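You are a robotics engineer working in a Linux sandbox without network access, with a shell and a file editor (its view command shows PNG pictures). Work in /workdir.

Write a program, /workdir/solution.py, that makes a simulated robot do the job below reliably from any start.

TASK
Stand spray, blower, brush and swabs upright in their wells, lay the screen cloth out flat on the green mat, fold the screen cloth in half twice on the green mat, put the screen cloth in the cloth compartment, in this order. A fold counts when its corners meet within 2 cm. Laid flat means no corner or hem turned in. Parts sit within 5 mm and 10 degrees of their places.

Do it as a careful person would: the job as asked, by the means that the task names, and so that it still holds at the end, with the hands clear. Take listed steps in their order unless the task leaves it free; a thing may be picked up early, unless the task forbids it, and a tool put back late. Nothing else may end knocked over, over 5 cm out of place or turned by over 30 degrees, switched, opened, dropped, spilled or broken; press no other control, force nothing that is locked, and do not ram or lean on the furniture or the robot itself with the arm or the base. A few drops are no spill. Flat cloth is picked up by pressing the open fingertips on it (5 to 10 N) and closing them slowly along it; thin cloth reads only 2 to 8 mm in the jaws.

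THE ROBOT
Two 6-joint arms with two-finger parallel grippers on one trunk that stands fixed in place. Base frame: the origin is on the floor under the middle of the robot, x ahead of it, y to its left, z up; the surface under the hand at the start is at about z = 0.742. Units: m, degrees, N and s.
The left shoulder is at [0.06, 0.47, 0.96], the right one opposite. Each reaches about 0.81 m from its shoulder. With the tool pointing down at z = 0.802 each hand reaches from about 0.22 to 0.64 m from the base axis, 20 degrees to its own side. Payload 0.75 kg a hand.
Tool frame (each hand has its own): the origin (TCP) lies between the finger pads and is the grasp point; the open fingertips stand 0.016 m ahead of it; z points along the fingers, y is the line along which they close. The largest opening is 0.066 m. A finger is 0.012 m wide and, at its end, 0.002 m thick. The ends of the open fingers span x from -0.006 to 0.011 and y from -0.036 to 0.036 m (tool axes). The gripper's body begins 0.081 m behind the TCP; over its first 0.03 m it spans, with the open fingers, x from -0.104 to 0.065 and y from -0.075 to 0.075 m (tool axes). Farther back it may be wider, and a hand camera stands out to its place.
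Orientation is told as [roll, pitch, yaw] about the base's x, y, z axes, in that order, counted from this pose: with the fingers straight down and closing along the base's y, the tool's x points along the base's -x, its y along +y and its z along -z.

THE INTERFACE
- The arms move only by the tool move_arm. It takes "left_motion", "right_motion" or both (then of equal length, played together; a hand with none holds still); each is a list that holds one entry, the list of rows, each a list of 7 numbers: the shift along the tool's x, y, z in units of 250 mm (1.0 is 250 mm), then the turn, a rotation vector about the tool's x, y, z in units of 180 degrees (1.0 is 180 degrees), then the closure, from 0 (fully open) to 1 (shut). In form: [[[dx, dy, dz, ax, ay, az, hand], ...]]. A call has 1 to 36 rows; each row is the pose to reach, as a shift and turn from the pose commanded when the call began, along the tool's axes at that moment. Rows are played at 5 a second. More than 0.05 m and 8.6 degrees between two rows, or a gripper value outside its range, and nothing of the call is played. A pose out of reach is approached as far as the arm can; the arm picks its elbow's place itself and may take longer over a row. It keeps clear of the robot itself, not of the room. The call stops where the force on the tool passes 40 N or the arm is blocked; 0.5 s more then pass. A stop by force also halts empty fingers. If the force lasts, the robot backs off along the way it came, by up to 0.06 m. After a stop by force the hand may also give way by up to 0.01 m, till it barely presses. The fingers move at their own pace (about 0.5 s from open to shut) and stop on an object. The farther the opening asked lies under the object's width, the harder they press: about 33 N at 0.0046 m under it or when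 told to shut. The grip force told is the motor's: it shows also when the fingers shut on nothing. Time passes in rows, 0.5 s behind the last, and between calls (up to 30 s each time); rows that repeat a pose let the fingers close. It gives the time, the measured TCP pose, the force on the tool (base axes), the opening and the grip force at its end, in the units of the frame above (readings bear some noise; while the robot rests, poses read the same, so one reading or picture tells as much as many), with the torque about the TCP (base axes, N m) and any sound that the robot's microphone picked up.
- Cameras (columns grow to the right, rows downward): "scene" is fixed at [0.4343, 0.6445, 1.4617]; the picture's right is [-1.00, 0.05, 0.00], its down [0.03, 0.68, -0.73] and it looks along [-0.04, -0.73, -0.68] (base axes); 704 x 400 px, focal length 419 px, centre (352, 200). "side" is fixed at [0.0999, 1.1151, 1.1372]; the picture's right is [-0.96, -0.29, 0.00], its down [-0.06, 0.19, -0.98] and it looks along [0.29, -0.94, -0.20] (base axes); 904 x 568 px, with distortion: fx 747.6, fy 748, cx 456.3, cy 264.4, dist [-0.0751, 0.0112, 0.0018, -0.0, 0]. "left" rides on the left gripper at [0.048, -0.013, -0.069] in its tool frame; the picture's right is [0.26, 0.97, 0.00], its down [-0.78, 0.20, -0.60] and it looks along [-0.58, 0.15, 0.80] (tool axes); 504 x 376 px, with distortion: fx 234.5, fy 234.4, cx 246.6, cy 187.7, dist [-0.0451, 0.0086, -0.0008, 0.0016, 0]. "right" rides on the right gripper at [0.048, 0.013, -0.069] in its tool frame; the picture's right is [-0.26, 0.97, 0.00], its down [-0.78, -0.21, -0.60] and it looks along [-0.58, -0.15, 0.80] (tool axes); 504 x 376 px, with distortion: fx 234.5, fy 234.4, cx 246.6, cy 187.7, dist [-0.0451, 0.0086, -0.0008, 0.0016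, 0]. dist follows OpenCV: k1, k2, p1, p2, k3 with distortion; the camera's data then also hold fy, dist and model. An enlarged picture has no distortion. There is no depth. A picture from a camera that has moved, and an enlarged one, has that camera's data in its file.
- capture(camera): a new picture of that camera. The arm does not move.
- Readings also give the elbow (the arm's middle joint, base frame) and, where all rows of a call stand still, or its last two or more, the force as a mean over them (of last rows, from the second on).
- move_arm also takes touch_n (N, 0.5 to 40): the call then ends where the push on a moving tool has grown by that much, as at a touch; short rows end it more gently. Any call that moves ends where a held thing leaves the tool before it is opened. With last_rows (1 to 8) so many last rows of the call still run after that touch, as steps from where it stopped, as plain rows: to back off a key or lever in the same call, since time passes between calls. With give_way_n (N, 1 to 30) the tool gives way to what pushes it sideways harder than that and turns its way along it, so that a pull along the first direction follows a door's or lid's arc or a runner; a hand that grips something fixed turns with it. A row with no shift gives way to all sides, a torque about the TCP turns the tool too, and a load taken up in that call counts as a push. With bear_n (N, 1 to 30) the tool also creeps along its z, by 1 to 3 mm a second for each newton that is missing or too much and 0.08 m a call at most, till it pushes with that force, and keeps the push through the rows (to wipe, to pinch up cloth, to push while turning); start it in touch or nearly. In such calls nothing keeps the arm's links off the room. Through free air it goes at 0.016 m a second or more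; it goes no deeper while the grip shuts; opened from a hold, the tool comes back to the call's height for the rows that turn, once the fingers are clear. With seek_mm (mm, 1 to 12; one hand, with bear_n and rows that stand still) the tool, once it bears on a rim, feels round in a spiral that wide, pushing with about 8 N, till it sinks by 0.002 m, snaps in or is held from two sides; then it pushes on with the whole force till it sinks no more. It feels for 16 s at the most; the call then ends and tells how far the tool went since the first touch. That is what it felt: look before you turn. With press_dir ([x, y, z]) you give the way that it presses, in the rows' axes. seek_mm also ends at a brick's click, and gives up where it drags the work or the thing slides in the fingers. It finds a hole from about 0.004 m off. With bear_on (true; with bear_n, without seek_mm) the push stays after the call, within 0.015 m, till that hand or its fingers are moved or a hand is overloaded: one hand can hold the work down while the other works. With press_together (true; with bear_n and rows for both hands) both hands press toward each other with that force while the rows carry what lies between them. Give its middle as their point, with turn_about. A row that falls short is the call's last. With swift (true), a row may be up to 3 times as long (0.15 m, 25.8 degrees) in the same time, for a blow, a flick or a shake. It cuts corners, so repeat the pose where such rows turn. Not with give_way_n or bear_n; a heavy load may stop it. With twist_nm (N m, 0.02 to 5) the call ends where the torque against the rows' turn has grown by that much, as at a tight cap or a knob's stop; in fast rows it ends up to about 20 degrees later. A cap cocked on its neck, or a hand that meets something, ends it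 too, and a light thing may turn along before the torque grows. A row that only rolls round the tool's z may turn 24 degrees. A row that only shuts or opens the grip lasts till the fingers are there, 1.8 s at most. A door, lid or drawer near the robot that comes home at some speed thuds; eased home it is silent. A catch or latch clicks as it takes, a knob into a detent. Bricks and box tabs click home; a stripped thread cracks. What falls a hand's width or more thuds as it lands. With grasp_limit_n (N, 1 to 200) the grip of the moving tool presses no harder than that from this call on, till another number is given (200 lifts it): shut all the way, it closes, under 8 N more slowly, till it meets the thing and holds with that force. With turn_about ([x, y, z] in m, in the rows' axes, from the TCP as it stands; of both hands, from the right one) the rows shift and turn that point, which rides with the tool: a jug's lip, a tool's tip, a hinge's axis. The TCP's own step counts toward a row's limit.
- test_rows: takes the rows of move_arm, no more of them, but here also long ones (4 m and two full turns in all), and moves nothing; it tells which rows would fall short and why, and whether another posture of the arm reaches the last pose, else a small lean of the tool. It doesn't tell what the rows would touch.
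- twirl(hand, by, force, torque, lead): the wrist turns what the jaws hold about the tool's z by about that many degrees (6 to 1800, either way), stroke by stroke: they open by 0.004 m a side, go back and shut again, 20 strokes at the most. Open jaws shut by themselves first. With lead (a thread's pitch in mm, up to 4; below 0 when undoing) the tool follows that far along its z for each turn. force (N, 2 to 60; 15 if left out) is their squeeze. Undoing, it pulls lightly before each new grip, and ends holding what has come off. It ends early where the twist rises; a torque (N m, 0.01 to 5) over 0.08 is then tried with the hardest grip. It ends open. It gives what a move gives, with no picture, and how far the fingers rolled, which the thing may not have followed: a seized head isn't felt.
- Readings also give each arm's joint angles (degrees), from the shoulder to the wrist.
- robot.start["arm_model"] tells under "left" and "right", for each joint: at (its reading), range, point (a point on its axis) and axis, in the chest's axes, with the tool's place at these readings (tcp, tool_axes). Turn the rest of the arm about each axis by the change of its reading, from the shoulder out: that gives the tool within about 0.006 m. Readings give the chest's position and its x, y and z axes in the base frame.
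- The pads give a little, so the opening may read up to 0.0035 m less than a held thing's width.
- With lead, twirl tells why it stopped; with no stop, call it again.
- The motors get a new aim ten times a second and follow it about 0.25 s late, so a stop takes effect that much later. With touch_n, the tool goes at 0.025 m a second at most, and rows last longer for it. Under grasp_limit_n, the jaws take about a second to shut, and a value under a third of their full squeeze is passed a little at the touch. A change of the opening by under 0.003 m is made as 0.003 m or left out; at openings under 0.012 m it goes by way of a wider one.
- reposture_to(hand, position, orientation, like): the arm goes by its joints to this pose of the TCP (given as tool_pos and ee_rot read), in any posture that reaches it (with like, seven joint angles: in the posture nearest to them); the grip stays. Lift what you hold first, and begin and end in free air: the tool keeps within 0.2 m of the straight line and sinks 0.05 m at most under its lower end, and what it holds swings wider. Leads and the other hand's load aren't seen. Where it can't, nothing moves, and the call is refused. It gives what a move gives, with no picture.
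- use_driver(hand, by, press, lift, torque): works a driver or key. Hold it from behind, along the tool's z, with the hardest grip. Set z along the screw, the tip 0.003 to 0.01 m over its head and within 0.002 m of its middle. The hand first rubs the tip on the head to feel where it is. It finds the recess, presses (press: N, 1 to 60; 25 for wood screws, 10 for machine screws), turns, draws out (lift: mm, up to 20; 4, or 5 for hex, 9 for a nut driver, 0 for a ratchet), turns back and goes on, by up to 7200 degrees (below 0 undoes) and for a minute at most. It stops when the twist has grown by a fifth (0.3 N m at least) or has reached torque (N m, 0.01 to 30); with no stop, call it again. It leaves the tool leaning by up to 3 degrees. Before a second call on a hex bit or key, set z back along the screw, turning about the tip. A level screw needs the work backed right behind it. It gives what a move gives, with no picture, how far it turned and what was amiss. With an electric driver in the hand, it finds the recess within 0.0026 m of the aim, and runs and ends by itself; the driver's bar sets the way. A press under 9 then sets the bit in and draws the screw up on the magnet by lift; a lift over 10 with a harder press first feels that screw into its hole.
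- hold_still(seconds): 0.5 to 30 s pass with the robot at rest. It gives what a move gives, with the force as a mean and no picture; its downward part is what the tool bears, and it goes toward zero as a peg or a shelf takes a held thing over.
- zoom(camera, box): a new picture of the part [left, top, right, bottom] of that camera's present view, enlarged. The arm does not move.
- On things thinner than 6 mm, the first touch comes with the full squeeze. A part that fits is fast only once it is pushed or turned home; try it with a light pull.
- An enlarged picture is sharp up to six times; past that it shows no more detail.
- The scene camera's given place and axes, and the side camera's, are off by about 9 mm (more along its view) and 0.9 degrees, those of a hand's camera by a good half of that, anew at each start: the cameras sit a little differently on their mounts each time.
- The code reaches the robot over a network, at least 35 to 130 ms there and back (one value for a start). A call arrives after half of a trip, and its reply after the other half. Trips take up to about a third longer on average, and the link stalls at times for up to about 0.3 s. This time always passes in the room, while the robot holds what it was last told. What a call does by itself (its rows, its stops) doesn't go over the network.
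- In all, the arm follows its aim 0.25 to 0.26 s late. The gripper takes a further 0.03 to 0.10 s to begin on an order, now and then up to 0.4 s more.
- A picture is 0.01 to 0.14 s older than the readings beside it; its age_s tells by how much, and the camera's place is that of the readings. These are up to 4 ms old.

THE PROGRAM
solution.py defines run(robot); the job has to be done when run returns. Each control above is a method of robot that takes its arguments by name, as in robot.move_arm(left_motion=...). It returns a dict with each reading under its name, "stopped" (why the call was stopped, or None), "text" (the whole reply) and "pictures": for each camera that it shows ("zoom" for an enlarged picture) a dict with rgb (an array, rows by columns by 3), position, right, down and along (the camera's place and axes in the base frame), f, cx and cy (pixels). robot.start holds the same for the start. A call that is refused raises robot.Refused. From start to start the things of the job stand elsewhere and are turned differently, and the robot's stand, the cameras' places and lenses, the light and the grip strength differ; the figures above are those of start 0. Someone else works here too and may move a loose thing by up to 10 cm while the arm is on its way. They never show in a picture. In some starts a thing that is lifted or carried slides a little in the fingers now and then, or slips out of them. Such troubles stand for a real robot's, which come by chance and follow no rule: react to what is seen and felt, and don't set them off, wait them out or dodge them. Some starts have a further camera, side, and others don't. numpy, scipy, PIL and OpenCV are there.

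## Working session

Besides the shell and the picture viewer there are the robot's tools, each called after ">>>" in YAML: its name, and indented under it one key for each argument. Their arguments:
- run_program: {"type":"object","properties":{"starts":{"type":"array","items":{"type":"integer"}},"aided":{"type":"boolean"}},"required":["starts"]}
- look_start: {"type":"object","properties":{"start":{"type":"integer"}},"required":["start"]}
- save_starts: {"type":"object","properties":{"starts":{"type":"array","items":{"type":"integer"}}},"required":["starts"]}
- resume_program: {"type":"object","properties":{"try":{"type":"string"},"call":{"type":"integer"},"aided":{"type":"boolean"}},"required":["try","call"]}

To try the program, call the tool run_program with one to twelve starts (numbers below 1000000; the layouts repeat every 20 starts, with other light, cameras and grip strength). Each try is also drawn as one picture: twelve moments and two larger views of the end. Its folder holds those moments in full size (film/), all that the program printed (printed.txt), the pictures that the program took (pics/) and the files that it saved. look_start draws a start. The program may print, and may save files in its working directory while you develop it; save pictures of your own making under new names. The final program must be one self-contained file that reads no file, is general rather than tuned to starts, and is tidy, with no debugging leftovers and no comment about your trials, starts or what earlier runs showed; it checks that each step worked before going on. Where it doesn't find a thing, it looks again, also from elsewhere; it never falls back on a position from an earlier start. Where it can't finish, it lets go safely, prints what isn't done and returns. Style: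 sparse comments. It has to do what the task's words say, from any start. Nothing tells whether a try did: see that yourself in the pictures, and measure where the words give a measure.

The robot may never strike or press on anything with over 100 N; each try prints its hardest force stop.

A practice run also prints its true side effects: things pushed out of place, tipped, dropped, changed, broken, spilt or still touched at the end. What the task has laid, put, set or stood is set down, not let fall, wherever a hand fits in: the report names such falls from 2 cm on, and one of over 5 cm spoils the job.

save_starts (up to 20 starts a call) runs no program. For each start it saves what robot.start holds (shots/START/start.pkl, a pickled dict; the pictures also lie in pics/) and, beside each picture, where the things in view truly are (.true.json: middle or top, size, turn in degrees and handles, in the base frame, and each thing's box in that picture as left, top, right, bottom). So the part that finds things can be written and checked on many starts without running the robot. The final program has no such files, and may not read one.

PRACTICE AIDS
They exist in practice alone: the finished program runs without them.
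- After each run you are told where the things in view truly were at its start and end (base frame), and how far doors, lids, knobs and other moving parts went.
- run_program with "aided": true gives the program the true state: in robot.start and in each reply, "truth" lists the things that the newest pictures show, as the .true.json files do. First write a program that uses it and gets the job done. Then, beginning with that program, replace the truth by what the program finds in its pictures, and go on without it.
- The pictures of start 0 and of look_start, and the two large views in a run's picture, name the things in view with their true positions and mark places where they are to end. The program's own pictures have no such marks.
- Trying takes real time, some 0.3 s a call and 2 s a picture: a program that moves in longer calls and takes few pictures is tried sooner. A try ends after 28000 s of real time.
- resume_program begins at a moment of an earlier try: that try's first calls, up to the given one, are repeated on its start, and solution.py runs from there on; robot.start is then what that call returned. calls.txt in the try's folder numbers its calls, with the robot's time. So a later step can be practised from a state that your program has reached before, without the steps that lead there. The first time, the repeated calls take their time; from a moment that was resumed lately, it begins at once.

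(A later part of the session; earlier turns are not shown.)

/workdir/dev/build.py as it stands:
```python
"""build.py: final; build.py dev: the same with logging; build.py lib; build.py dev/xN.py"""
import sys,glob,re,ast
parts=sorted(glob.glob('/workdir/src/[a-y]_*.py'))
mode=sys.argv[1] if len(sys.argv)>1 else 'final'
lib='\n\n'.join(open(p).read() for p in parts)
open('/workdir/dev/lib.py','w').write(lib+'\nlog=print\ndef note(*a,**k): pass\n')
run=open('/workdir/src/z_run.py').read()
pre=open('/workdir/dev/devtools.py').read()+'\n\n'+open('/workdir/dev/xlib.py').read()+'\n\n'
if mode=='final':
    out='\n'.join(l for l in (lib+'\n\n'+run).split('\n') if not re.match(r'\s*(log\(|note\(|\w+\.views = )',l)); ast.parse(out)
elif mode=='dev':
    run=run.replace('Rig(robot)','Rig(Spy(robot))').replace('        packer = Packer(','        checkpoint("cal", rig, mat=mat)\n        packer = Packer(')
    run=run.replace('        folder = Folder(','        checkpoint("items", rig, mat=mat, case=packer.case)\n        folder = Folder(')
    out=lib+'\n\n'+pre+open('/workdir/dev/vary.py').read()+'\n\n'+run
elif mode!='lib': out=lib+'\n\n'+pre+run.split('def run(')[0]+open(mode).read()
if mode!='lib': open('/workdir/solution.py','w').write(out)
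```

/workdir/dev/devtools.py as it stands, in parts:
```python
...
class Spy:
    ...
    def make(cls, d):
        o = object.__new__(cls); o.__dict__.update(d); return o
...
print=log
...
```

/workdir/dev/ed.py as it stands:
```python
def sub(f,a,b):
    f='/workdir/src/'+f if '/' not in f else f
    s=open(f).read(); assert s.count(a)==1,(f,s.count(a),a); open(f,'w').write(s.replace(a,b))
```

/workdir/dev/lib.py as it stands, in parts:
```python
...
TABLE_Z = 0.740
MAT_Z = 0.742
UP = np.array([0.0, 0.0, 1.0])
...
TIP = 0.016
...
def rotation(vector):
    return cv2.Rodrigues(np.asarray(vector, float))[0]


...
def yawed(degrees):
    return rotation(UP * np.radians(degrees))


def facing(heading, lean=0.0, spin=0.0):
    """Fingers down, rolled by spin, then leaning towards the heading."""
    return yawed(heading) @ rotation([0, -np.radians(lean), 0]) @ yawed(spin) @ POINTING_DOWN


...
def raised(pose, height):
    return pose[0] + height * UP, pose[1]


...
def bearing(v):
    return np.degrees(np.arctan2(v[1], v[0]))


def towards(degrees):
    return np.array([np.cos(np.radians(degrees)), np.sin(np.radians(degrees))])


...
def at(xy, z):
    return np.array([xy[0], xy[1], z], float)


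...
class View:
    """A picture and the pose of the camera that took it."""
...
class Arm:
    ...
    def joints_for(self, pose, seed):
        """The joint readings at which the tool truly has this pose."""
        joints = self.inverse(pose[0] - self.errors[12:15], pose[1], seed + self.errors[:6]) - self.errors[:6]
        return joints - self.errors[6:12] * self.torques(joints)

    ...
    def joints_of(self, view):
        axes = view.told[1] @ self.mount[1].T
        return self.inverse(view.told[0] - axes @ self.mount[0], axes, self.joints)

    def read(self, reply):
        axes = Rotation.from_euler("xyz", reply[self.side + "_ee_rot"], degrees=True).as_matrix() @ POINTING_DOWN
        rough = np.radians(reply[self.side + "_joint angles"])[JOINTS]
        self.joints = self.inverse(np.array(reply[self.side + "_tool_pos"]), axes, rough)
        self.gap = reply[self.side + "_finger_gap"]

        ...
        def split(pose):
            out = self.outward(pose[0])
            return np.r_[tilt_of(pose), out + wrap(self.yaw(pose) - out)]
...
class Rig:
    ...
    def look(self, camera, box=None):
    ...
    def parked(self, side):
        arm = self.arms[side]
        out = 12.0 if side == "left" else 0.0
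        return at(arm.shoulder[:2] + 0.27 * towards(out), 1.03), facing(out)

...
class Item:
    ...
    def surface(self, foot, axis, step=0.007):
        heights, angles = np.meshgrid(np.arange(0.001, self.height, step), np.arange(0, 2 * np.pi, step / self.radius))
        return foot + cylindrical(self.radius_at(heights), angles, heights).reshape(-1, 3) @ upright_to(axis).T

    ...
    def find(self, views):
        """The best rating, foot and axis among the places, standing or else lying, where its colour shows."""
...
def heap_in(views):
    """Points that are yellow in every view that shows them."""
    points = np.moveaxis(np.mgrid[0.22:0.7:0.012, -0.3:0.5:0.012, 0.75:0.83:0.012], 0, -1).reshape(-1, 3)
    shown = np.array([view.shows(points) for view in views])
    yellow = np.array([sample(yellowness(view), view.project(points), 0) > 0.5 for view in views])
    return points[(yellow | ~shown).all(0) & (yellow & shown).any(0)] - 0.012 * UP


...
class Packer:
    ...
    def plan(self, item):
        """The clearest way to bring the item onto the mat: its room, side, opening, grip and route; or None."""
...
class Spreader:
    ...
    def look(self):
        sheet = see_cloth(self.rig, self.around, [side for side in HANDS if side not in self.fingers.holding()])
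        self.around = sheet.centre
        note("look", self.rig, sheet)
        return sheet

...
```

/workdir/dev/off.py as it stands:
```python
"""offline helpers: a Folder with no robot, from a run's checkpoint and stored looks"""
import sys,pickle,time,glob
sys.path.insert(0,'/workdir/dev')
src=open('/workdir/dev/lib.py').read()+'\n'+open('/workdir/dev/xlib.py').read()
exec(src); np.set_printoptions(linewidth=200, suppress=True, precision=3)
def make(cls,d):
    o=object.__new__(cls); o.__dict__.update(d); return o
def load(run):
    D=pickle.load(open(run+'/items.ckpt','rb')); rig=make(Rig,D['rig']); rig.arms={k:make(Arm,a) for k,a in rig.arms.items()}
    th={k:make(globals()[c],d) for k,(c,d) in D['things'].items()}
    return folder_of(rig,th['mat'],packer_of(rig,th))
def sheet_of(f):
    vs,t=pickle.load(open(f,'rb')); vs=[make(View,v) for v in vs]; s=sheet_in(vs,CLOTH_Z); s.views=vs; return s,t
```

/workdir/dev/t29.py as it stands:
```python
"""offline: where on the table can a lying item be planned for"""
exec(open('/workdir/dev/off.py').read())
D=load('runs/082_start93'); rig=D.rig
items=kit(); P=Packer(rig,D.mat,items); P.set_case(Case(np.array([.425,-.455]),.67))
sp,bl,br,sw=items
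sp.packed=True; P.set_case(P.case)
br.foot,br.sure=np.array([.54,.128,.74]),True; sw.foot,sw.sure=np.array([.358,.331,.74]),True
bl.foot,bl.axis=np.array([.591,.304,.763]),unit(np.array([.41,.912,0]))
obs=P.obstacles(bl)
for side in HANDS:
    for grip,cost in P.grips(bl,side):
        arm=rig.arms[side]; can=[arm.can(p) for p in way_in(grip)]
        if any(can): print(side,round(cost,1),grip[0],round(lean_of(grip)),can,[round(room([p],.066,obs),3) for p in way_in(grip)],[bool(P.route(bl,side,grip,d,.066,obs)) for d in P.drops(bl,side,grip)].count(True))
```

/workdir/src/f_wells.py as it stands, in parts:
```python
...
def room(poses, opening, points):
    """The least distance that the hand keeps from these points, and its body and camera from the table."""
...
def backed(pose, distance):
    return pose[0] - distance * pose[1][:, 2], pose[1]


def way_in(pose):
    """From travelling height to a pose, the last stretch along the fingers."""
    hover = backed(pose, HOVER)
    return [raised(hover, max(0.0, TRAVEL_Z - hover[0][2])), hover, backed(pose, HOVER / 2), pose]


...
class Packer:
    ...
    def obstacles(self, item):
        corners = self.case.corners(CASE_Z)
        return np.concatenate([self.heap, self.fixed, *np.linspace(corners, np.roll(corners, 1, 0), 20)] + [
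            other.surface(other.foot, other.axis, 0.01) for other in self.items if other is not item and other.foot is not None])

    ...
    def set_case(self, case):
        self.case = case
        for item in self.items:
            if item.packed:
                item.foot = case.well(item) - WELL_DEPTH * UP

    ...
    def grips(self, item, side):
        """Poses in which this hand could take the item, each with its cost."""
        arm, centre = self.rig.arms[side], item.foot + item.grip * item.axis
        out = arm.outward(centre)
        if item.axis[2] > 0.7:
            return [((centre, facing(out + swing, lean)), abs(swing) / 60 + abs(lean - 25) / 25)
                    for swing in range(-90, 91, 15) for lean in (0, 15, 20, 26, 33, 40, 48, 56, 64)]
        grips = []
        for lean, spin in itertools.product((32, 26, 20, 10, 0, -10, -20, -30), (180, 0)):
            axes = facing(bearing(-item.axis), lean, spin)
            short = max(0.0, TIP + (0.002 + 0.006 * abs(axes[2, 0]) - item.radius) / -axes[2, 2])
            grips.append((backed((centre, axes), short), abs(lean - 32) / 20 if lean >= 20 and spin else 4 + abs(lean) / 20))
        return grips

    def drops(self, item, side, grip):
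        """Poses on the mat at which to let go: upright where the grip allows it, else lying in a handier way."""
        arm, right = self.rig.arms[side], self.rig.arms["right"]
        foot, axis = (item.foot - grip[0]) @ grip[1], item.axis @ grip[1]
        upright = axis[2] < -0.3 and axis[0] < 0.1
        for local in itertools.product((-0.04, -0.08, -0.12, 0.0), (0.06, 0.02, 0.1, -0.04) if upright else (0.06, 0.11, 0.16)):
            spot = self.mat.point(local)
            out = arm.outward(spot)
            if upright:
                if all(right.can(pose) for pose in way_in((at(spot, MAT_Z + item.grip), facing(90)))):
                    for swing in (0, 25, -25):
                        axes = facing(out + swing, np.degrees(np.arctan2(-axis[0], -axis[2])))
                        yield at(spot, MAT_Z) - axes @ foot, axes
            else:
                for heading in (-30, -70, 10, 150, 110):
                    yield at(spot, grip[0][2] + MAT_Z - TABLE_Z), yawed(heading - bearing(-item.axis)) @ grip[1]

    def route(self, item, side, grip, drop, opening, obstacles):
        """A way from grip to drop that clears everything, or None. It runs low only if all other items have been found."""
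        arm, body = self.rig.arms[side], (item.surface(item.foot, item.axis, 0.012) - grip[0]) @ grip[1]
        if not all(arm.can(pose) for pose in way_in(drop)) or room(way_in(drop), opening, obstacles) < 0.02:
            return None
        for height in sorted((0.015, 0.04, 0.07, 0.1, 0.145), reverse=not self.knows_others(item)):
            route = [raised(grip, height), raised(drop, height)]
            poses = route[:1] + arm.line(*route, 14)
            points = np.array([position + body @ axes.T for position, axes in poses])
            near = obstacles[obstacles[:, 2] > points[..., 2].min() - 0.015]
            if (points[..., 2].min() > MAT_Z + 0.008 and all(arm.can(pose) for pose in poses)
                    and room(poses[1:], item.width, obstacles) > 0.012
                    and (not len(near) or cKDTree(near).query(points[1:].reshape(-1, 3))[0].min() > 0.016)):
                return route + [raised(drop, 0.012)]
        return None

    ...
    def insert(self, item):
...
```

View /workdir/tmp/g1.png

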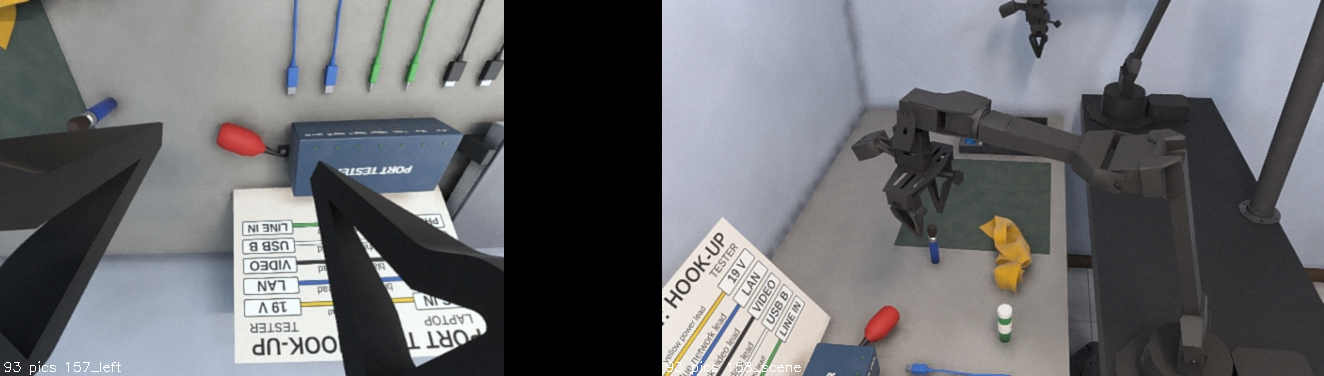

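```bash
cd /workdir; python3 - <<'E'
import re
s=open('dev/t29.py').read()
s=s.replace("D=load('runs/082_start93'); rig=D.rig","""D=pickle.load(open('runs/082_start93/cal.ckpt','rb')); rig=make(Rig,D['rig']); rig.arms={k:make(Arm,a) for k,a in rig.arms.items()}
mat=make(Rectangle,D['things']['mat'][1])""").replace('D.mat','mat')
open('dev/t29.py','w').write(s)
E
python3 dev/t29.py; grep -n "^SURE\|^LIKELY\|SURE =" src/*.py; grep -h "^find brush" runs/082_*/log.txt | sed -E 's/np.float64\(([^)]*)\)/\1/g' | cut -c1-110 | sort | uniq | head -40
```

```text
left 0.3 [0.612 0.35  0.763] 26 [False, False, False, np.True_] [np.float64(0.038), np.float64(0.014), np.float64(0.001), np.float64(-0.014)] 0
left 5.3 [0.612 0.35  0.763] 26 [False, False, False, np.True_] [np.float64(0.05), np.float64(0.023), np.float64(0.007), np.float64(-0.017)] 7
left 0.6 [0.612 0.35  0.763] 20 [False, False, np.True_, np.True_] [np.float64(0.045), np.float64(0.021), np.float64(0.012), np.float64(-0.005)] 0
left 5.0 [0.612 0.35  0.763] 20 [False, False, np.True_, np.True_] [0.05, np.float64(0.03), np.float64(0.015), np.float64(-0.015)] 12
left 4.5 [0.612 0.35  0.763] 10 [False, np.True_, np.True_, np.True_] [0.05, np.float64(0.035), np.float64(0.021), np.float64(0.006)] 16
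left 4.5 [0.612 0.35  0.763] 10 [False, np.True_, np.True_, np.True_] [0.05, np.float64(0.041), np.float64(0.03), np.float64(-0.006)] 22
left 4.0 [0.612 0.35  0.763] 0 [np.True_, np.True_, np.True_, np.True_] [0.05, np.float64(0.048), np.float64(0.033), np.float64(0.016)] 15
left 4.0 [0.612 0.35  0.763] 0 [np.True_, np.True_, np.True_, np.True_] [0.05, np.float64(0.048), np.float64(0.034), np.float64(0.003)] 14
left 4.5 [0.612 0.35  0.763] 10 [np.True_, np.True_, np.True_, np.True_] [0.05, 0.05, np.float64(0.039), np.float64(0.024)] 18
left 4.5 [0.612 0.35  0.763] 10 [np.True_, np.True_, np.True_, np.True_] [0.05, 0.05, np.float64(0.039), np.float64(0.014)] 12
left 5.0 [0.612 0.35  0.763] 20 [np.True_, np.True_, np.True_, np.True_] [0.05, 0.05, np.float64(0.039), np.float64(0.027)] 21
left 5.0 [0.612 0.35  0.763] 20 [np.True_, np.True_, np.True_, np.True_] [0.05, 0.05, np.float64(0.039), np.float64(0.026)] 12
left 5.5 [0.612 0.35  0.763] 30 [np.True_, np.True_, np.True_, np.True_] [0.05, 0.05, np.float64(0.041), np.float64(0.029)] 20
left 5.5 [0.612 0.35  0.763] 30 [np.True_, np.True_, np.True_, np.True_] [0.05, np.float64(0.048), np.float64(0.041), np.float64(0.029)] 15
src/d_items.py:9:LIKELY, SURE = 0.45, 0.65
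find brush [(0.46, array([0.508, 0.415, 0.74 ]), array([0., 0., 1.])), (0.39, array([0.507, 0.471, 0.74 ]), ar
find brush [(0.48, array([0.501, 0.473, 0.74 ]), array([0., 0., 1.])), (0.52, array([0.502, 0.415, 0.742]), ar
find brush [(0.49, array([0.528, 0.254, 0.74 ]), array([0., 0., 1.])), (0.52, array([0.511, 0.417, 0.743]), ar
find brush [(0.65, array([ 0.517, -0.487,  0.742]), array([0., 0., 1.])), (0.5, array([ 0.52 , -0.395,  0.742]
find brush [(0.7, array([ 0.524, -0.485,  0.742]), array([0., 0., 1.])), (0.52, array([ 0.519, -0.375,  0.741]
find brush [(0.71, array([0.469, 0.126, 0.74 ]), array([0., 0., 1.]))]
find brush [(0.72, array([0.468, 0.126, 0.741]), array([0., 0., 1.])), (0.72, array([0.469, 0.126, 0.74 ]), ar
find brush [(0.73, array([ 0.52 , -0.49 ,  0.742]), array([0., 0., 1.])), (0.51, array([ 0.496, -0.396,  0.742
find brush [(0.73, array([0.501, 0.108, 0.74 ]), array([0., 0., 1.])), (0.73, array([0.501, 0.108, 0.74 ]), ar
find brush [(0.73, array([0.502, 0.109, 0.74 ]), array([0., 0., 1.])), (0.73, array([0.502, 0.109, 0.74 ]), ar
find brush [(0.74, array([0.544, 0.115, 0.741]), array([0., 0., 1.])), (0.73, array([0.545, 0.114, 0.74 ]), ar
find brush [(0.74, array([0.565, 0.13 , 0.737]), array([0., 0., 1.])), (0.75, array([0.565, 0.129, 0.737]), ar
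find brush [(0.75, array([0.468, 0.126, 0.74 ]), array([0., 0., 1.])), (0.47, array([0.507, 0.417, 0.74 ]), ar
find brush [(0.75, array([0.515, 0.13 , 0.742]), array([0., 0., 1.])), (0.75, array([0.515, 0.13 , 0.742]), ar
find brush [(0.76, array([0.467, 0.127, 0.742]), array([0., 0., 1.])), (0.76, array([0.467, 0.127, 0.742]), ar
find brush [(0.76, array([0.48 , 0.148, 0.741]), array([0., 0., 1.])), (0.75, array([0.482, 0.148, 0.74 ]), ar
find brush [(0.77, array([0.481, 0.148, 0.74 ]), array([0., 0., 1.])), (0.78, array([0.481, 0.148, 0.742]), ar
find brush [(0.78, array([0.565, 0.131, 0.739]), array([0., 0., 1.])), (0.41, array([0.507, 0.475, 0.74 ]), ar
find brush [(0.79, array([0.539, 0.13 , 0.738]), array([0., 0., 1.])), (0.79, array([0.539, 0.129, 0.737]), ar
find brush [(0.79, array([0.566, 0.132, 0.739]), array([0., 0., 1.])), (0.78, array([0.566, 0.131, 0.737]), ar
find brush [(0.8, array([0.513, 0.129, 0.739]), array([0., 0., 1.])), (0.48, array([0.509, 0.416, 0.741]), arr
find brush [(0.8, array([0.514, 0.129, 0.739]), array([0., 0., 1.])), (0.48, array([0.51 , 0.417, 0.739]), arr
find brush [(0.8, array([0.514, 0.129, 0.739]), array([0., 0., 1.])), (0.5, array([0.51 , 0.417, 0.737]), arra
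find brush [(0.8, array([0.538, 0.13 , 0.741]), array([0., 0., 1.])), (0.8, array([0.539, 0.13 , 0.74 ]), arra
find brush [(0.82, array([0.471, 0.133, 0.741]), array([0., 0., 1.])), (0.82, array([0.47 , 0.135, 0.742]), ar
find brush [(0.82, array([0.539, 0.13 , 0.739]), array([0., 0., 1.])), (0.82, array([0.539, 0.131, 0.739]), ar
find brush [(0.83, array([0.479, 0.151, 0.738]), array([0., 0., 1.])), (0.54, array([ 0.517, -0.392,  0.74 ]),
find brush [(0.83, array([0.514, 0.13 , 0.741]), array([0., 0., 1.])), (0.83, array([0.515, 0.13 , 0.741]), ar
find brush [(0.83, array([0.539, 0.13 , 0.738]), array([0., 0., 1.])), (0.46, array([0.502, 0.258, 0.742]), ar
find brush [(0.84, array([0.532, 0.174, 0.74 ]), array([0., 0., 1.])), (0.84, array([0.532, 0.174, 0.74 ]), ar
find brush [(0.85, array([0.515, 0.13 , 0.743]), array([0., 0., 1.])), (0.85, array([0.515, 0.13 , 0.743]), ar
find brush [(0.85, array([0.552, 0.109, 0.733]), array([0., 0., 1.])), (0.83, array([0.545, 0.115, 0.739]), ar
find brush [(0.86, array([0.54 , 0.126, 0.74 ]), array([0., 0., 1.])), (0.86, array([0.54 , 0.127, 0.74 ]), ar
find brush [(0.87, array([0.471, 0.132, 0.74 ]), array([0., 0., 1.])), (0.88, array([0.471, 0.132, 0.74 ]), ar
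find brush [(0.87, array([0.539, 0.13 , 0.74 ]), array([0., 0., 1.])), (0.87, array([0.54 , 0.13 , 0.742]), ar
find brush [(0.87, array([0.54 , 0.126, 0.74 ]), array([0., 0., 1.])), (0.87, array([0.54 , 0.126, 0.74 ]), ar
find brush [(0.88, array([0.539, 0.129, 0.742]), array([0., 0., 1.])), (0.88, array([0.539, 0.129, 0.742]), ar
find brush [(0.88, array([0.539, 0.129, 0.742]), array([0., 0., 1.])), (0.88, array([0.539, 0.13 , 0.743]), ar
find brush [(0.88, array([0.54 , 0.125, 0.739]), array([0., 0., 1.])), (0.53, array([0.576, 0.37 , 0.743]), ar
find brush [(0.88, array([0.54 , 0.128, 0.74 ]), array([0., 0., 1.])), (0.88, array([0.54 , 0.128, 0.741]), ar
```

```bash
cd /workdir; sed -n 1629,1632p runs/082_start93/solution.py; sed -n '/^class View/,/^def /p' src/a_geometry.py | head -75; cat runs/082_start93/pics/157_left.json | head -c 600; sed -n '/def find(/,/^def kit/p' src/d_items.py
```

```text
        plan = self.plan(item)
        if plan is None:
            raise Lost
        log("plan", item.name, plan[:3], plan[3][0], lean_of(plan[3]), [p[0] for p in plan[4]])
class View:
    """A picture and the pose of the camera that took it."""

    def __init__(self, picture):
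        self.rgb, self.cache = picture["rgb"], {}
        self.size = np.array(self.rgb.shape[1::-1])
        self.focal = np.array([picture["f"], picture.get("fy", picture["f"])])
        self.centre = np.array([picture["cx"], picture["cy"]]) - 0.5
        self.dist = np.asarray(picture.get("dist", np.zeros(5)), float)
        u, _, v = np.linalg.svd(np.array([picture["right"], picture["down"], picture["along"]]).T)
        self.told = (np.array(picture["position"], float), u @ v)
        self.position, self.axes = self.told

    def project(self, points, pose=None):
        position, axes = pose or (self.position, self.axes)
        c = (np.asarray(points) - position) @ axes
        depth = np.maximum(c[..., 2], 1e-4)
        x, y = c[..., 0] / depth, c[..., 1] / depth
        k1, k2, p1, p2, k3 = self.dist
        r = np.minimum(x * x + y * y, 3.0)
        s = 1 + r * (k1 + r * (k2 + r * k3))
        near = r < 3.0
        xd = x * s + near * (2 * p1 * x * y + p2 * (r + 2 * x * x))
        yd = y * s + near * (p1 * (r + 2 * y * y) + 2 * p2 * x * y)
        return np.stack([xd, yd], -1) * self.focal + self.centre

    def rays(self, pixels):
        pixels = np.asarray(pixels, float)
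        flat = ((pixels - self.centre) / self.focal).reshape(-1, 1, 2)
        flat = cv2.undistortPoints(flat, np.eye(3), self.dist).reshape(pixels.shape)
        return unit(np.concatenate([flat, np.ones(flat.shape[:-1] + (1,))], -1) @ self.axes.T)

    def on_plane(self, pixels, z):
        rays = self.rays(pixels)
        return self.position + rays * ((z - self.position[2]) / np.minimum(rays[..., 2:], -1e-3))

    def scale(self, point):
        """Pixels to the metre at this point."""
        return self.focal[0] / norm(point - self.position)

    def inside(self, pixels, margin=0):
        return np.all((pixels >= margin) & (pixels <= self.size - 1 - margin), -1)

    def shows(self, points):
        """Whether points are in the picture and not behind an arm or the camera's own fingers."""
        rays = unit(points - self.position)
        free = self.inside(self.project(points), 2)
        for centre, radius in self.balls:
            free &= rays @ (centre - self.position) < np.sqrt(max(norm(centre - self.position) ** 2 - radius ** 2, 0))
        if self.tool is not None:
            eye, rays = (self.position - self.tool[0]) @ self.tool[1], rays @ self.tool[1]
            depth = (points - self.tool[0]) @ self.tool[1][:, 2]
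            for back in np.linspace(0, 0.075, 22):
                p = eye + rays * ((TIP + 0.003 - back - eye[2]) / np.maximum(rays[..., 2:], 0.01))
                beyond = abs(p[..., 1]) - self.gap / 2
                free &= ((depth < p[..., 2]) | (abs(p[..., 0] - 0.001) > 0.009 + 0.2 * back)
                         | (beyond < -0.0015) | (beyond > 0.008 + 0.6 * back))
        return free

    def logs(self, blur):
        if blur not in self.cache:
            self.cache[blur] = cv2.split(np.log(cv2.GaussianBlur(self.rgb.astype(np.float32), (0, 0), blur) + 3))
        return self.cache[blur]

    def colours(self, blur=0.8):
        """Log brightness and the log ratios red/green and blue/green."""
        red, green, blue = self.logs(blur)
        return (red + green + blue) / 3, red - green, blue - green


class Raster:
    """A grid on a level plane, onto which views are warped. Rows run along x, columns along y."""

    def __init__(self, low, high, step):
        self.low, self.step = np.asarray(low, float), step
{"position": [0.4331, 0.3516, 1.1295], "right": [0.0453, 0.999, -0.0019], "down": [0.8073, -0.0355, 0.5891], "along": [0.5884, -0.0282, -0.808], "f": 234.5, "cx": 246.6, "cy": 187.7, "fy": 234.4, "dist": [-0.0451, 0.0086, -0.0008, 0.0016, 0], "model": "radial", "age_s": 0.03}    def find(self, views):
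        """The best rating, foot and axis among the places, standing or else lying, where its colour shows."""
        patches = [(view, np.argwhere(part).mean(0)[::-1]) for view in views
                   for part in blobs(morph(self.mask(view), cv2.MORPH_OPEN, 3), 12)[:6]]
        found = [(0.0, None, UP)]
        for axes, height, count in (([UP], self.middle, 2), ([at(towards(a), 0) for a in range(0, 360, 24)], self.radius, 4)):
            middles = [view.on_plane(pixel, TABLE_Z + height) for view, pixel in patches]
            places = [(middle - self.middle * axis, axis) for middle in middles for axis in axes
                      if 0.22 < middle[0] < 0.85 and -0.75 < middle[1] < 0.6]
            places.sort(key=lambda place: -self.ratings(place[0][None], place[1][None], views, 0.003)[0])
            found += [self.on_table(*place, views) for place in places[:count]]
            if any(place[0] > SURE for place in found):
                break
        log("find", self.name, [(round(float(f[0]), 2), f[1], f[2]) for f in found[1:]])
        return max(found, key=lambda place: place[0])


def kit():
```

```bash
cd /workdir; cat >> dev/t29.py <<'E'
import json
def view_of(f,camera):
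    p=json.load(open(f+'.json')); p['rgb']=cv2.imread(f+'.png')[...,::-1].copy()
    class R:
        def capture(s,camera): return {'pictures':{camera:p}}
    rig.robot=R(); return rig.look(camera)
a=rig.arms['left']; p=json.load(open('runs/082_start93/pics/157_left.json')); p['rgb']=np.zeros((376,504,3),np.uint8)
a.joints=a.joints_of(View(p)); a.gap=.066
r=rig.arms['right']; r.joints=r.joints_for(rig.parked('right'),r.joints)
pair=[view_of('runs/082_start93/pics/157_left','left'),view_of('runs/082_start93/pics/158_scene','scene')]
h=heap_in(pair); print(len(h),h[h[:,0]>.5])
P.heap=h; print(P.plan(bl) is not None)
bl.foot,bl.axis=bl.find(pair)[1:]; print(bl.foot,bl.axis, P.plan(bl) is not None)
E
python3 dev/t29.py | tail -n +15 | cut -c1-300
```

```text
764 []
False
find blower [(0.55, array([0.603, 0.33 , 0.74 ]), array([0., 0., 1.])), (0.54, array([0.607, 0.344, 0.741]), array([0., 0., 1.])), (0.97, array([0.591, 0.304, 0.763]), array([ 0.412,  0.911, -0.006])), (0.97, array([0.591, 0.304, 0.763]), array([ 0.409,  0.913, -0.005])), (0.97, array([0.591, 0.304,
[0.591 0.304 0.762] [0.407 0.913 0.004] False
```

```bash
cd /workdir; python3 - <<'E'
import sys; sys.path.insert(0,'dev')
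from ed import sub
sub('src/f_wells.py',"""        for local in itertools.product((-0.04, -0.08, -0.12, 0.0), (0.06, 0.02, 0.1, -0.04) if upright else (0.06, 0.11, 0.16)):""",
"""        for local in itertools.product((-0.04, -0.08, -0.12, 0.0), (0.06, 0.02, 0.1, -0.04) if upright else (0.06, 0.0, 0.11, -0.05)):""")
E
python3 dev/build.py lib; cat >> dev/t29.py <<'E'
print('-----')
log=lambda *a:None
rng=np.random.default_rng(int(sys.argv[1])); ok=0; N=40
for k in range(N):
    it=items[rng.integers(4)]
    for o,f in zip(items,([.575,.367],[.569,.264],[.54,.128],[.358,.331])): o.foot,o.axis,o.packed=at(f,.74),UP,items.index(o)<items.index(it)
    P.set_case(P.case); P.tried=[]
    while True:
        c=at([rng.uniform(.33,.75),rng.uniform(-.3,.42)],.74+it.radius); it.axis=at(towards(rng.uniform(0,360)),0); it.foot=c-it.middle*it.axis
        if cKDTree(P.obstacles(it)).query(it.surface(it.foot,it.axis))[0].min()>.005: break
    hist=[(it.foot[:2].round(2).tolist(),round(bearing(it.axis)))]; t0=time.time()
    for step in range(4):
        pl=P.plan(it)
        if pl is None: break
        g,d=pl[3],raised(pl[4][-1],-.012); it.foot,it.axis=d[0]+d[1]@((it.foot-g[0])@g[1]),d[1]@(it.axis@g[1]); hist.append((pl[1][0],round(pl[0]*1000),it.foot[:2].round(2).tolist(),round(bearing(it.axis)) if it.axis[2]<.9 else 'UP'))
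        if it.axis[2]>.9: break
    ok+=it.axis[2]>.9
    if it.axis[2]<.9 or len(hist)>3 or min(h[1] for h in hist[1:])<5: print(it.name,hist,round(time.time()-t0))
print(ok,N)
E
timeout 550 python3 dev/t29.py 1 | sed -n '/-----/,$p' | cut -c1-250
```

```text
-----
blower [([0.69, -0.18], -18)] 0
swabs [([0.55, -0.03], -76)] 0
spray [([0.78, 0.23], -165)] 0
blower [([0.55, 0.35], 14), ('l', 10, [0.3, -0.09], -30), ('r', 47, [0.47, -0.14], 150), ('r', 41, [0.47, -0.14], 150), ('r', 41, [0.47, -0.14], 150)] 1
brush [([0.52, 0.02], 22)] 0
blower [([0.69, 0.09], 94)] 0
brush [([0.72, 0.07], -176)] 0
swabs [([0.65, -0.13], -71)] 0
blower [([0.7, -0.0], 99)] 0
spray [([0.67, -0.14], 77)] 0
brush [([0.65, 0.37], 54), ('l', -5, [0.3, -0.09], -30), ('r', 32, [0.42, -0.06], 'UP')] 0
brush [([0.56, 0.33], 152), ('l', 18, [0.36, -0.17], 110), ('r', 43, [0.47, -0.15], 150), ('r', 20, [0.42, -0.06], 'UP')] 1
brush [([0.7, 0.37], -122)] 0
swabs [([0.67, 0.16], 155), ('l', 40, [0.36, -0.18], 110), ('r', 43, [0.47, -0.15], 150), ('r', 20, [0.42, -0.06], 'UP')] 1
blower [([0.68, 0.19], -68)] 0
blower [([0.52, -0.16], -1), ('r', 50, [0.47, -0.14], 150), ('r', 41, [0.47, -0.14], 150), ('r', 41, [0.47, -0.14], 150), ('r', 41, [0.47, -0.14], 150)] 1
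blower [([0.4, -0.13], 26), ('r', 33, [0.47, -0.14], 150), ('r', 41, [0.47, -0.14], 150), ('r', 41, [0.47, -0.14], 150), ('r', 41, [0.47, -0.14], 150)] 1
swabs [([0.62, 0.18], 46)] 0
blower [([0.51, 0.04], -121), ('r', 6, [0.47, -0.14], 150), ('r', 41, [0.47, -0.14], 150), ('r', 41, [0.47, -0.14], 150), ('r', 41, [0.47, -0.14], 150)] 1
blower [([0.51, -0.01], 132), ('l', -15, [0.36, -0.17], 110), ('r', 44, [0.47, -0.14], 150), ('r', 41, [0.47, -0.14], 150), ('r', 41, [0.47, -0.14], 150)] 1
spray [([0.42, 0.12], -10), ('l', -13, [0.32, -0.06], -70), ('r', 32, [0.42, -0.06], 'UP')] 1
swabs [([0.75, 0.2], -180)] 0
spray [([0.63, 0.04], 54)] 0
spray [([0.47, -0.05], -55)] 0
brush [([0.75, 0.18], -110)] 0
blower [([0.58, -0.1], 142)] 0
18 40
```

```bash
cd /workdir; n=0; for f in runs/*/log.txt; do if grep -q "^gripped" $f; then n=$((n+1)); sed '/CHECKPOINT items/,$d' $f | grep -B1 -A1 -E "left the tool|^LOST" | grep -vE "^--|^find" | cut -c1-170 | head -6 | sed "s|^|$(echo $f | cut -d/ -f2) |"; fi; done; echo $n
```

```text
034_start0 n51_held swabs c 235 t 427.4 w 294 foot [ 521.2 -514.1  767.3] axis [-0.041 -0.052] r 0.43  true [0.52, -0.532, 0.788] 2 gap [0.0435, 0.025]
034_start0 LOST swabs ['    self.see_in_hand(item, "right")', '    ~~~~~~~~~~~~~~~~^^^^^^^^^^^^^^^', '  File "solution.py", line 1367, in see_in_hand', '    raise Lost']
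034_start0 n61_held swabs c 280 t 503.1 w 360 foot [ 518.  -529.4  745.8] axis [-0.014 -0.003] r 0.41  true [0.521, -0.531, 0.788] 1 gap [0.0656, 0.025]
034_start0 LOST swabs ['    self.see_in_hand(item, "right")', '    ~~~~~~~~~~~~~~~~^^^^^^^^^^^^^^^', '  File "solution.py", line 1367, in see_in_hand', '    raise Lost']
034_start0 n98_in swabs c 380 t 689.6 w 519 foot [ 488.4 -523.2  751. ] axis [-0.    -0.104] r None off well [ -0.8  -1.4 -13.1] true [0.493, -0.528, 0.789] 6 gap [0.0656, 0.025]
034_start0 LOST swabs ['    self.insert(item)', '    ~~~~~~~~~~~^^^^^^', '  File "solution.py", line 1441, in insert', '    raise Lost']
034_start1 n37_held brush c 187 t 340.7 w 224 foot [ 520.1 -537.7  750.3] axis [-0.031 -0.044] r 0.48  true [0.521, -0.546, 0.803] 9 gap [0.0392, 0.0205]
034_start1 LOST brush ['    self.see_in_hand(item, "right")', '    ~~~~~~~~~~~~~~~~^^^^^^^^^^^^^^^', '  File "solution.py", line 1367, in see_in_hand', '    raise Lost']
034_start1 n67_held swabs c 277 t 508.8 w 339 foot [ 520.7 -585.2  742.5] axis [-0.037 -0.035] r 0.38  true [0.52, -0.584, 0.788] 1 gap [0.0436, 0.0248]
034_start1 LOST swabs ['    self.see_in_hand(item, "right")', '    ~~~~~~~~~~~~~~~~^^^^^^^^^^^^^^^', '  File "solution.py", line 1367, in see_in_hand', '    raise Lost']
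034_start1 n77_held swabs c 322 t 595.2 w 413 foot [ 518.7 -572.3  778.3] axis [-0.009 -0.148] r 0.39  true [0.52, -0.581, 0.788] 0 gap [0.0659, 0.0248]
034_start1 LOST swabs ['    self.see_in_hand(item, "right")', '    ~~~~~~~~~~~~~~~~^^^^^^^^^^^^^^^', '  File "solution.py", line 1367, in see_in_hand', '    raise Lost']
039_start34 n20_hover brush c 149 t 245.5 w 212 foot [480.2 149.4 743.9] axis [0. 0.] r 0.48  true [0.489, 0.15, 0.795] 0 gap [0.0661, 0.0577]
039_start34 LOST brush ['  File "solution.py", line 1449, in bring', '    shift = self.take(item, side, grip, opening)', '  File "solution.py", line 1393, in take', '    raise Lost']
063_start62 gripped spray left 0.0329 17.5 (array([ 0.029, -0.001,  0.059]), array([-0.437,  0.005, -0.899]))
063_start62    [59] move_arm stopped: stopped in row 4 (left hand): the held thing left the tool; the commanded pose is now the measured one
063_start62 LOST spray ['    self.check_grip(item, side)', '    ~~~~~~~~~~~~~~~^^^^^^^^^^^^', '  File "solution.py", line 1489, in check_grip', '    raise Lost']
078_start78 gripped brush left 0.0 19.6 (array([0.056, 0.004, 0.064]), array([-0.874, -0.006, -0.485]))
078_start78 LOST brush ['    self.check_grip(item, side)', '    ~~~~~~~~~~~~~~~^^^^^^^^^^^^', '  File "solution.py", line 1490, in check_grip', '    raise Lost']
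078_start78 gripped brush left 0.0 19.2 (array([0.056, 0.006, 0.069]), array([-0.875, -0.006, -0.484]))
078_start78 LOST brush ['    self.check_grip(item, side)', '    ~~~~~~~~~~~~~~~^^^^^^^^^^^^', '  File "solution.py", line 1490, in check_grip', '    raise Lost']
078_start78 gripped brush left 0.0 0.0 (array([0.058, 0.004, 0.066]), array([-0.875, -0.006, -0.485]))
078_start78 LOST brush ['    self.check_grip(item, side)', '    ~~~~~~~~~~~~~~~^^^^^^^^^^^^', '  File "solution.py", line 1490, in check_grip', '    raise Lost']
082_start86 gripped blower left 0.0446 17.9 (array([ 0.026, -0.001,  0.043]), array([-0.542, -0.001, -0.84 ]))
082_start86    [103] move_arm stopped: stopped in row 5 (left hand): the held thing left the tool; the commanded pose is now the measured one
082_start86 LOST blower ['    self.carry(item, side, [(route[0][0] + shift, route[0][1])] + route[1:])', '    ~~~~~~~~~~^^^^^^^^^^^^^^^^^^^^^^^^^^^^^^^^^^^^^^^^^^^^^^^^^^^^^^^^^^^^^^
082_start93 gripped blower left 0.0447 21.8 (array([0.021, 0.   , 0.046]), array([-0.438, -0.003, -0.899]))
082_start93    [99] move_arm stopped: stopped in row 6 (left hand): the held thing left the tool; the commanded pose is now the measured one
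082_start93 LOST blower ['    self.check_grip(item, side)', '    ~~~~~~~~~~~~~~~^^^^^^^^^^^^', '  File "solution.py", line 1496, in check_grip', '    raise Lost']
082_start93 LOST blower ['    self.step(item)', '    ~~~~~~~~~^^^^^^', '  File "solution.py", line 1631, in step', '    raise Lost']
082_start93 LOST blower ['    self.step(item)', '    ~~~~~~~~~^^^^^^', '  File "solution.py", line 1631, in step', '    raise Lost']
082_start93 LOST blower ['    self.step(item)', '    ~~~~~~~~~^^^^^^', '  File "solution.py", line 1631, in step', '    raise Lost']
59
```

```bash
cd /workdir; python3 - <<'E'
import sys; sys.path.insert(0,'dev')
from ed import sub
sub('src/f_wells.py',"""        for lean, spin in itertools.product((32, 26, 20, 10, 0, -10, -20, -30), (180, 0)):
            axes = facing(bearing(-item.axis), lean, spin)
            short = max(0.0, TIP + (0.002 + 0.006 * abs(axes[2, 0]) - item.radius) / -axes[2, 2])
            grips.append((backed((centre, axes), short), abs(lean - 32) / 20 if lean >= 20 and spin else 4 + abs(lean) / 20))
        return grips""","""        for lean, spin, roll in itertools.product((40, 32, 26, 20, 10, 0, -15, -30, -45), (180, 0), (0, 12, -12, 24, -24)):
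            axes = rotation(np.radians(roll) * item.axis) @ facing(bearing(-item.axis), lean, spin)
            short = max(0.0, TIP + (0.002 + abs(axes[2, :2]) @ (0.006, item.radius + 0.011) - item.radius) / -axes[2, 2])
            if short < TIP - 0.003:
                grips.append((backed((centre, axes), short),
                              abs(lean - 32) / 20 if lean >= 20 and spin and not roll else 4 + (abs(lean) + 2 * abs(roll)) / 20))
        return grips""")
sub('src/f_wells.py',"upright = axis[2] < -0.3 and axis[0] < 0.1","upright = axis[2] < -0.3 and axis[0] < 0.1 and (item.axis[2] > 0.7 or abs(grip[1][2, 1]) < 0.1)")
sub('src/f_wells.py',"room(way_in(drop), opening, obstacles) < 0.02:","room(way_in(drop), opening, obstacles) < 0.016:")
sub('src/f_wells.py',"for heading in (-30, -70, 10, 150, 110):","for heading in (-30, -70, 10, 150, 110, 60, -120, -160):")
E
python3 dev/build.py lib; sed -i "s/hist.append((pl\[1\]\[0\]/P.tried.append(g); hist.append((pl[1][0]/" dev/t29.py; timeout 550 python3 dev/t29.py 1 | sed -n '/-----/,$p' | cut -c1-250
```

```text
-----
blower [([0.69, -0.18], -18)] 0
brush [([0.47, 0.09], 10), ('l', 21, [0.36, -0.11], 60), ('r', 19, [0.44, -0.11], 110), ('r', 18, [0.44, -0.11], 110), ('r', 15, [0.4, -0.01], -70)] 1
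swabs [([0.5, -0.19], 94), ('r', 50, [0.44, -0.11], 110), ('r', 18, [0.44, -0.11], 110), ('r', 15, [0.4, -0.0], -70), ('r', 17, [0.42, -0.06], 'UP')] 1
spray [([0.78, 0.23], -165)] 1
swabs [([0.41, -0.18], -11), ('r', 50, [0.44, -0.11], 110), ('r', 18, [0.44, -0.11], 110), ('r', 15, [0.4, -0.0], -70), ('r', 17, [0.42, -0.06], 'UP')] 1
brush [([0.52, 0.02], 22)] 0
blower [([0.69, 0.09], 94)] 0
brush [([0.72, 0.07], -176)] 0
swabs [([0.65, -0.13], -71)] 0
blower [([0.7, -0.0], 99)] 0
spray [([0.67, -0.14], 77)] 0
brush [([0.65, 0.37], 54), ('l', -5, [0.36, -0.07], -70), ('r', 32, [0.42, -0.06], 'UP')] 1
brush [([0.56, 0.33], 152), ('l', 33, [0.39, -0.09], 150), ('r', 18, [0.44, -0.11], 110), ('r', 18, [0.44, -0.11], 110), ('r', 15, [0.4, -0.01], -70)] 1
brush [([0.7, 0.37], -122), ('l', 11, [0.39, -0.09], 150), ('r', 18, [0.44, -0.11], 110), ('r', 18, [0.44, -0.11], 110), ('r', 15, [0.4, -0.01], -70)] 1
swabs [([0.67, 0.16], 155), ('l', 40, [0.39, -0.09], 150), ('r', 18, [0.44, -0.11], 110), ('r', 18, [0.44, -0.11], 110), ('r', 15, [0.4, -0.0], -70)] 2
blower [([0.68, 0.19], -68)] 1
blower [([0.52, -0.16], -1), ('r', 50, [0.44, -0.11], 110), ('r', 18, [0.44, -0.11], 110), ('r', 15, [0.4, -0.01], -70), ('r', 22, [0.42, -0.06], 'UP')] 2
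blower [([0.4, -0.13], 26), ('r', 33, [0.44, -0.11], 110), ('r', 18, [0.44, -0.11], 110), ('r', 15, [0.4, -0.01], -70), ('r', 22, [0.42, -0.06], 'UP')] 2
swabs [([0.62, 0.18], 46)] 0
blower [([0.51, 0.04], -121), ('r', 16, [0.47, -0.08], 150), ('r', 16, [0.44, -0.11], 110), ('r', 18, [0.44, -0.11], 110), ('r', 15, [0.47, -0.08], 150)] 2
brush [([0.58, 0.34], -98), ('l', 50, [0.39, -0.09], 150), ('r', 18, [0.44, -0.11], 110), ('r', 18, [0.44, -0.11], 110), ('r', 15, [0.4, -0.01], -70)] 1
blower [([0.51, -0.01], 132), ('r', 7, [0.47, -0.08], 150), ('r', 16, [0.47, -0.08], 150), ('r', 15, [0.4, -0.01], -70), ('r', 22, [0.42, -0.06], 'UP')] 2
spray [([0.43, -0.14], 113), ('r', 27, [0.44, -0.12], 110), ('r', 18, [0.44, -0.12], 110), ('r', 15, [0.4, 0.0], -70), ('r', 16, [0.42, -0.06], 'UP')] 1
spray [([0.42, 0.12], -10), ('l', 1, [0.31, -0.12], 60), ('r', 31, [0.44, -0.12], 110), ('r', 18, [0.44, -0.12], 110), ('r', 15, [0.4, 0.0], -70)] 2
spray [([0.63, 0.04], 54)] 0
brush [([0.75, 0.18], -110)] 0
blower [([0.58, -0.1], 142), ('r', 50, [0.44, -0.11], 110), ('r', 18, [0.44, -0.11], 110), ('r', 15, [0.4, -0.01], -70), ('r', 22, [0.42, -0.06], 'UP')] 2
21 40
```

```bash
cd /workdir; python3 - <<'E'
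import sys; sys.path.insert(0,'dev')
from ed import sub
sub('src/f_wells.py',"""                for heading in (-30, -70, 10, 150, 110, 60, -120, -160):
                    yield at(spot, grip[0][2] + MAT_Z - TABLE_Z), yawed(heading - bearing(-item.axis)) @ grip[1]""",
"""                for heading in (-70, -30, -110, 10):
                    turn, centre = yawed(heading - bearing(-item.axis)), item.foot + item.grip * item.axis
                    yield at(spot, centre[2] + MAT_Z - TABLE_Z) + turn @ (grip[0] - centre), turn @ grip[1]""")
E
python3 dev/build.py lib; cat > dev/t30.py <<'E'
src=open('/workdir/dev/t29.py').read().split("print('-----')")[0]
import io,contextlib as C
with C.redirect_stdout(io.StringIO()): exec(src)
log=lambda *a:None
for heap in (P.heap,P.heap[:0]):
  P.heap=heap
  for it in (bl,br):
    for o,f in zip(items,([.575,.367],[.569,.264],[.54,.128],[.358,.331])): o.foot,o.axis,o.packed=at(f,.74),UP,items.index(o)<items.index(it)
    P.set_case(P.case)
    for c in ((.42,-.06),(.42,-.12),(.38,-.12),(.42,-.17),(.46,-.12),(.34,-.06)):
        r=[]
        for h in range(-180,180,30):
            it.axis=-at(towards(h),0); it.foot=at(c,.742+it.radius)-it.grip*it.axis; pl=P.plan(it)
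            if pl and (raised(pl[4][-1],0)[1]@(it.axis@pl[3][1]))[2]>.9: r.append(pl[1][0]+str(h))
        print(it.name,c,r)
E
timeout 550 python3 dev/t30.py
```

```text
blower (0.42, -0.06) ['l0', 'r90', 'r120']
blower (0.42, -0.12) ['l-30', 'r0', 'r90', 'r120']
blower (0.38, -0.12) ['l-30', 'r0', 'r90', 'r120', 'r150']
blower (0.42, -0.17) ['r-60', 'r-30', 'r0', 'r90', 'r120', 'r150']
blower (0.46, -0.12) ['r0', 'r90', 'r120']
blower (0.34, -0.06) ['r90', 'r120', 'r150']
brush (0.42, -0.06) ['l0', 'r90', 'r120']
brush (0.42, -0.12) ['r-30', 'r0', 'r90', 'r120', 'r150']
brush (0.38, -0.12) ['l-30', 'r0', 'r90', 'r120', 'r150']
brush (0.42, -0.17) ['r-60', 'r-30', 'r0', 'r60', 'r90', 'r120', 'r150']
brush (0.46, -0.12) ['r0', 'r90', 'r120']
brush (0.34, -0.06) ['r90', 'r120', 'r150']
blower (0.42, -0.06) ['l-90', 'l-30', 'l0', 'r90', 'r120']
blower (0.42, -0.12) ['r-60', 'l-30', 'r0', 'r90', 'r120']
blower (0.38, -0.12) ['l-90', 'r-60', 'l-30', 'r0', 'r90', 'r120', 'r150']
blower (0.42, -0.17) ['r-60', 'r-30', 'r0', 'r90', 'r120', 'r150']
blower (0.46, -0.12) ['r-30', 'r0', 'r90', 'r120']
blower (0.34, -0.06) ['l-120', 'l-90', 'r90', 'r120', 'r150']
brush (0.42, -0.06) ['l-90', 'l-30', 'l0', 'r90', 'r120']
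brush (0.42, -0.12) ['l-90', 'r-60', 'r-30', 'r0', 'r90', 'r120', 'r150']
brush (0.38, -0.12) ['l-90', 'r-60', 'l-30', 'r0', 'r90', 'r120', 'r150']
brush (0.42, -0.17) ['r-60', 'r-30', 'r0', 'r60', 'r90', 'r120', 'r150']
brush (0.46, -0.12) ['r-30', 'r0', 'r90', 'r120']
brush (0.34, -0.06) ['l-120', 'l-90', 'l0', 'r90', 'r120', 'r150']
```

```bash
cd /workdir; python3 - <<'E'
import sys; sys.path.insert(0,'dev')
from ed import sub
sub('src/f_wells.py',"for heading in (-70, -30, -110, 10):","for heading in (105, -5, 125):")
E
python3 dev/build.py lib; timeout 550 python3 dev/t29.py 1 | sed -n '/-----/,$p' | cut -c1-250
```

```text
-----
blower [([0.69, -0.18], -18)] 0
spray [([0.78, 0.23], -165)] 0
brush [([0.52, 0.02], 22)] 0
blower [([0.69, 0.09], 94)] 0
brush [([0.72, 0.07], -176)] 0
swabs [([0.65, -0.13], -71)] 0
blower [([0.7, -0.0], 99)] 0
spray [([0.67, -0.14], 77)] 0
brush [([0.65, 0.37], 54), ('l', -5, [0.37, -0.06], -75), ('r', 32, [0.42, -0.06], 'UP')] 0
brush [([0.56, 0.33], 152), ('l', 18, [0.4, -0.06], 175), ('r', 18, [0.41, -0.06], -75), ('r', 34, [0.42, -0.06], 'UP')] 1
brush [([0.7, 0.37], -122), ('l', 11, [0.4, -0.06], 175), ('r', 18, [0.41, -0.06], -75), ('r', 34, [0.42, -0.06], 'UP')] 1
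blower [([0.68, 0.19], -68)] 0
swabs [([0.62, 0.18], 46)] 0
spray [([0.42, 0.12], -10), ('l', -12, [0.3, -0.0], -55), ('r', 15, [0.42, -0.06], 'UP')] 1
spray [([0.63, 0.04], 54)] 0
brush [([0.75, 0.18], -110)] 0
28 40
```

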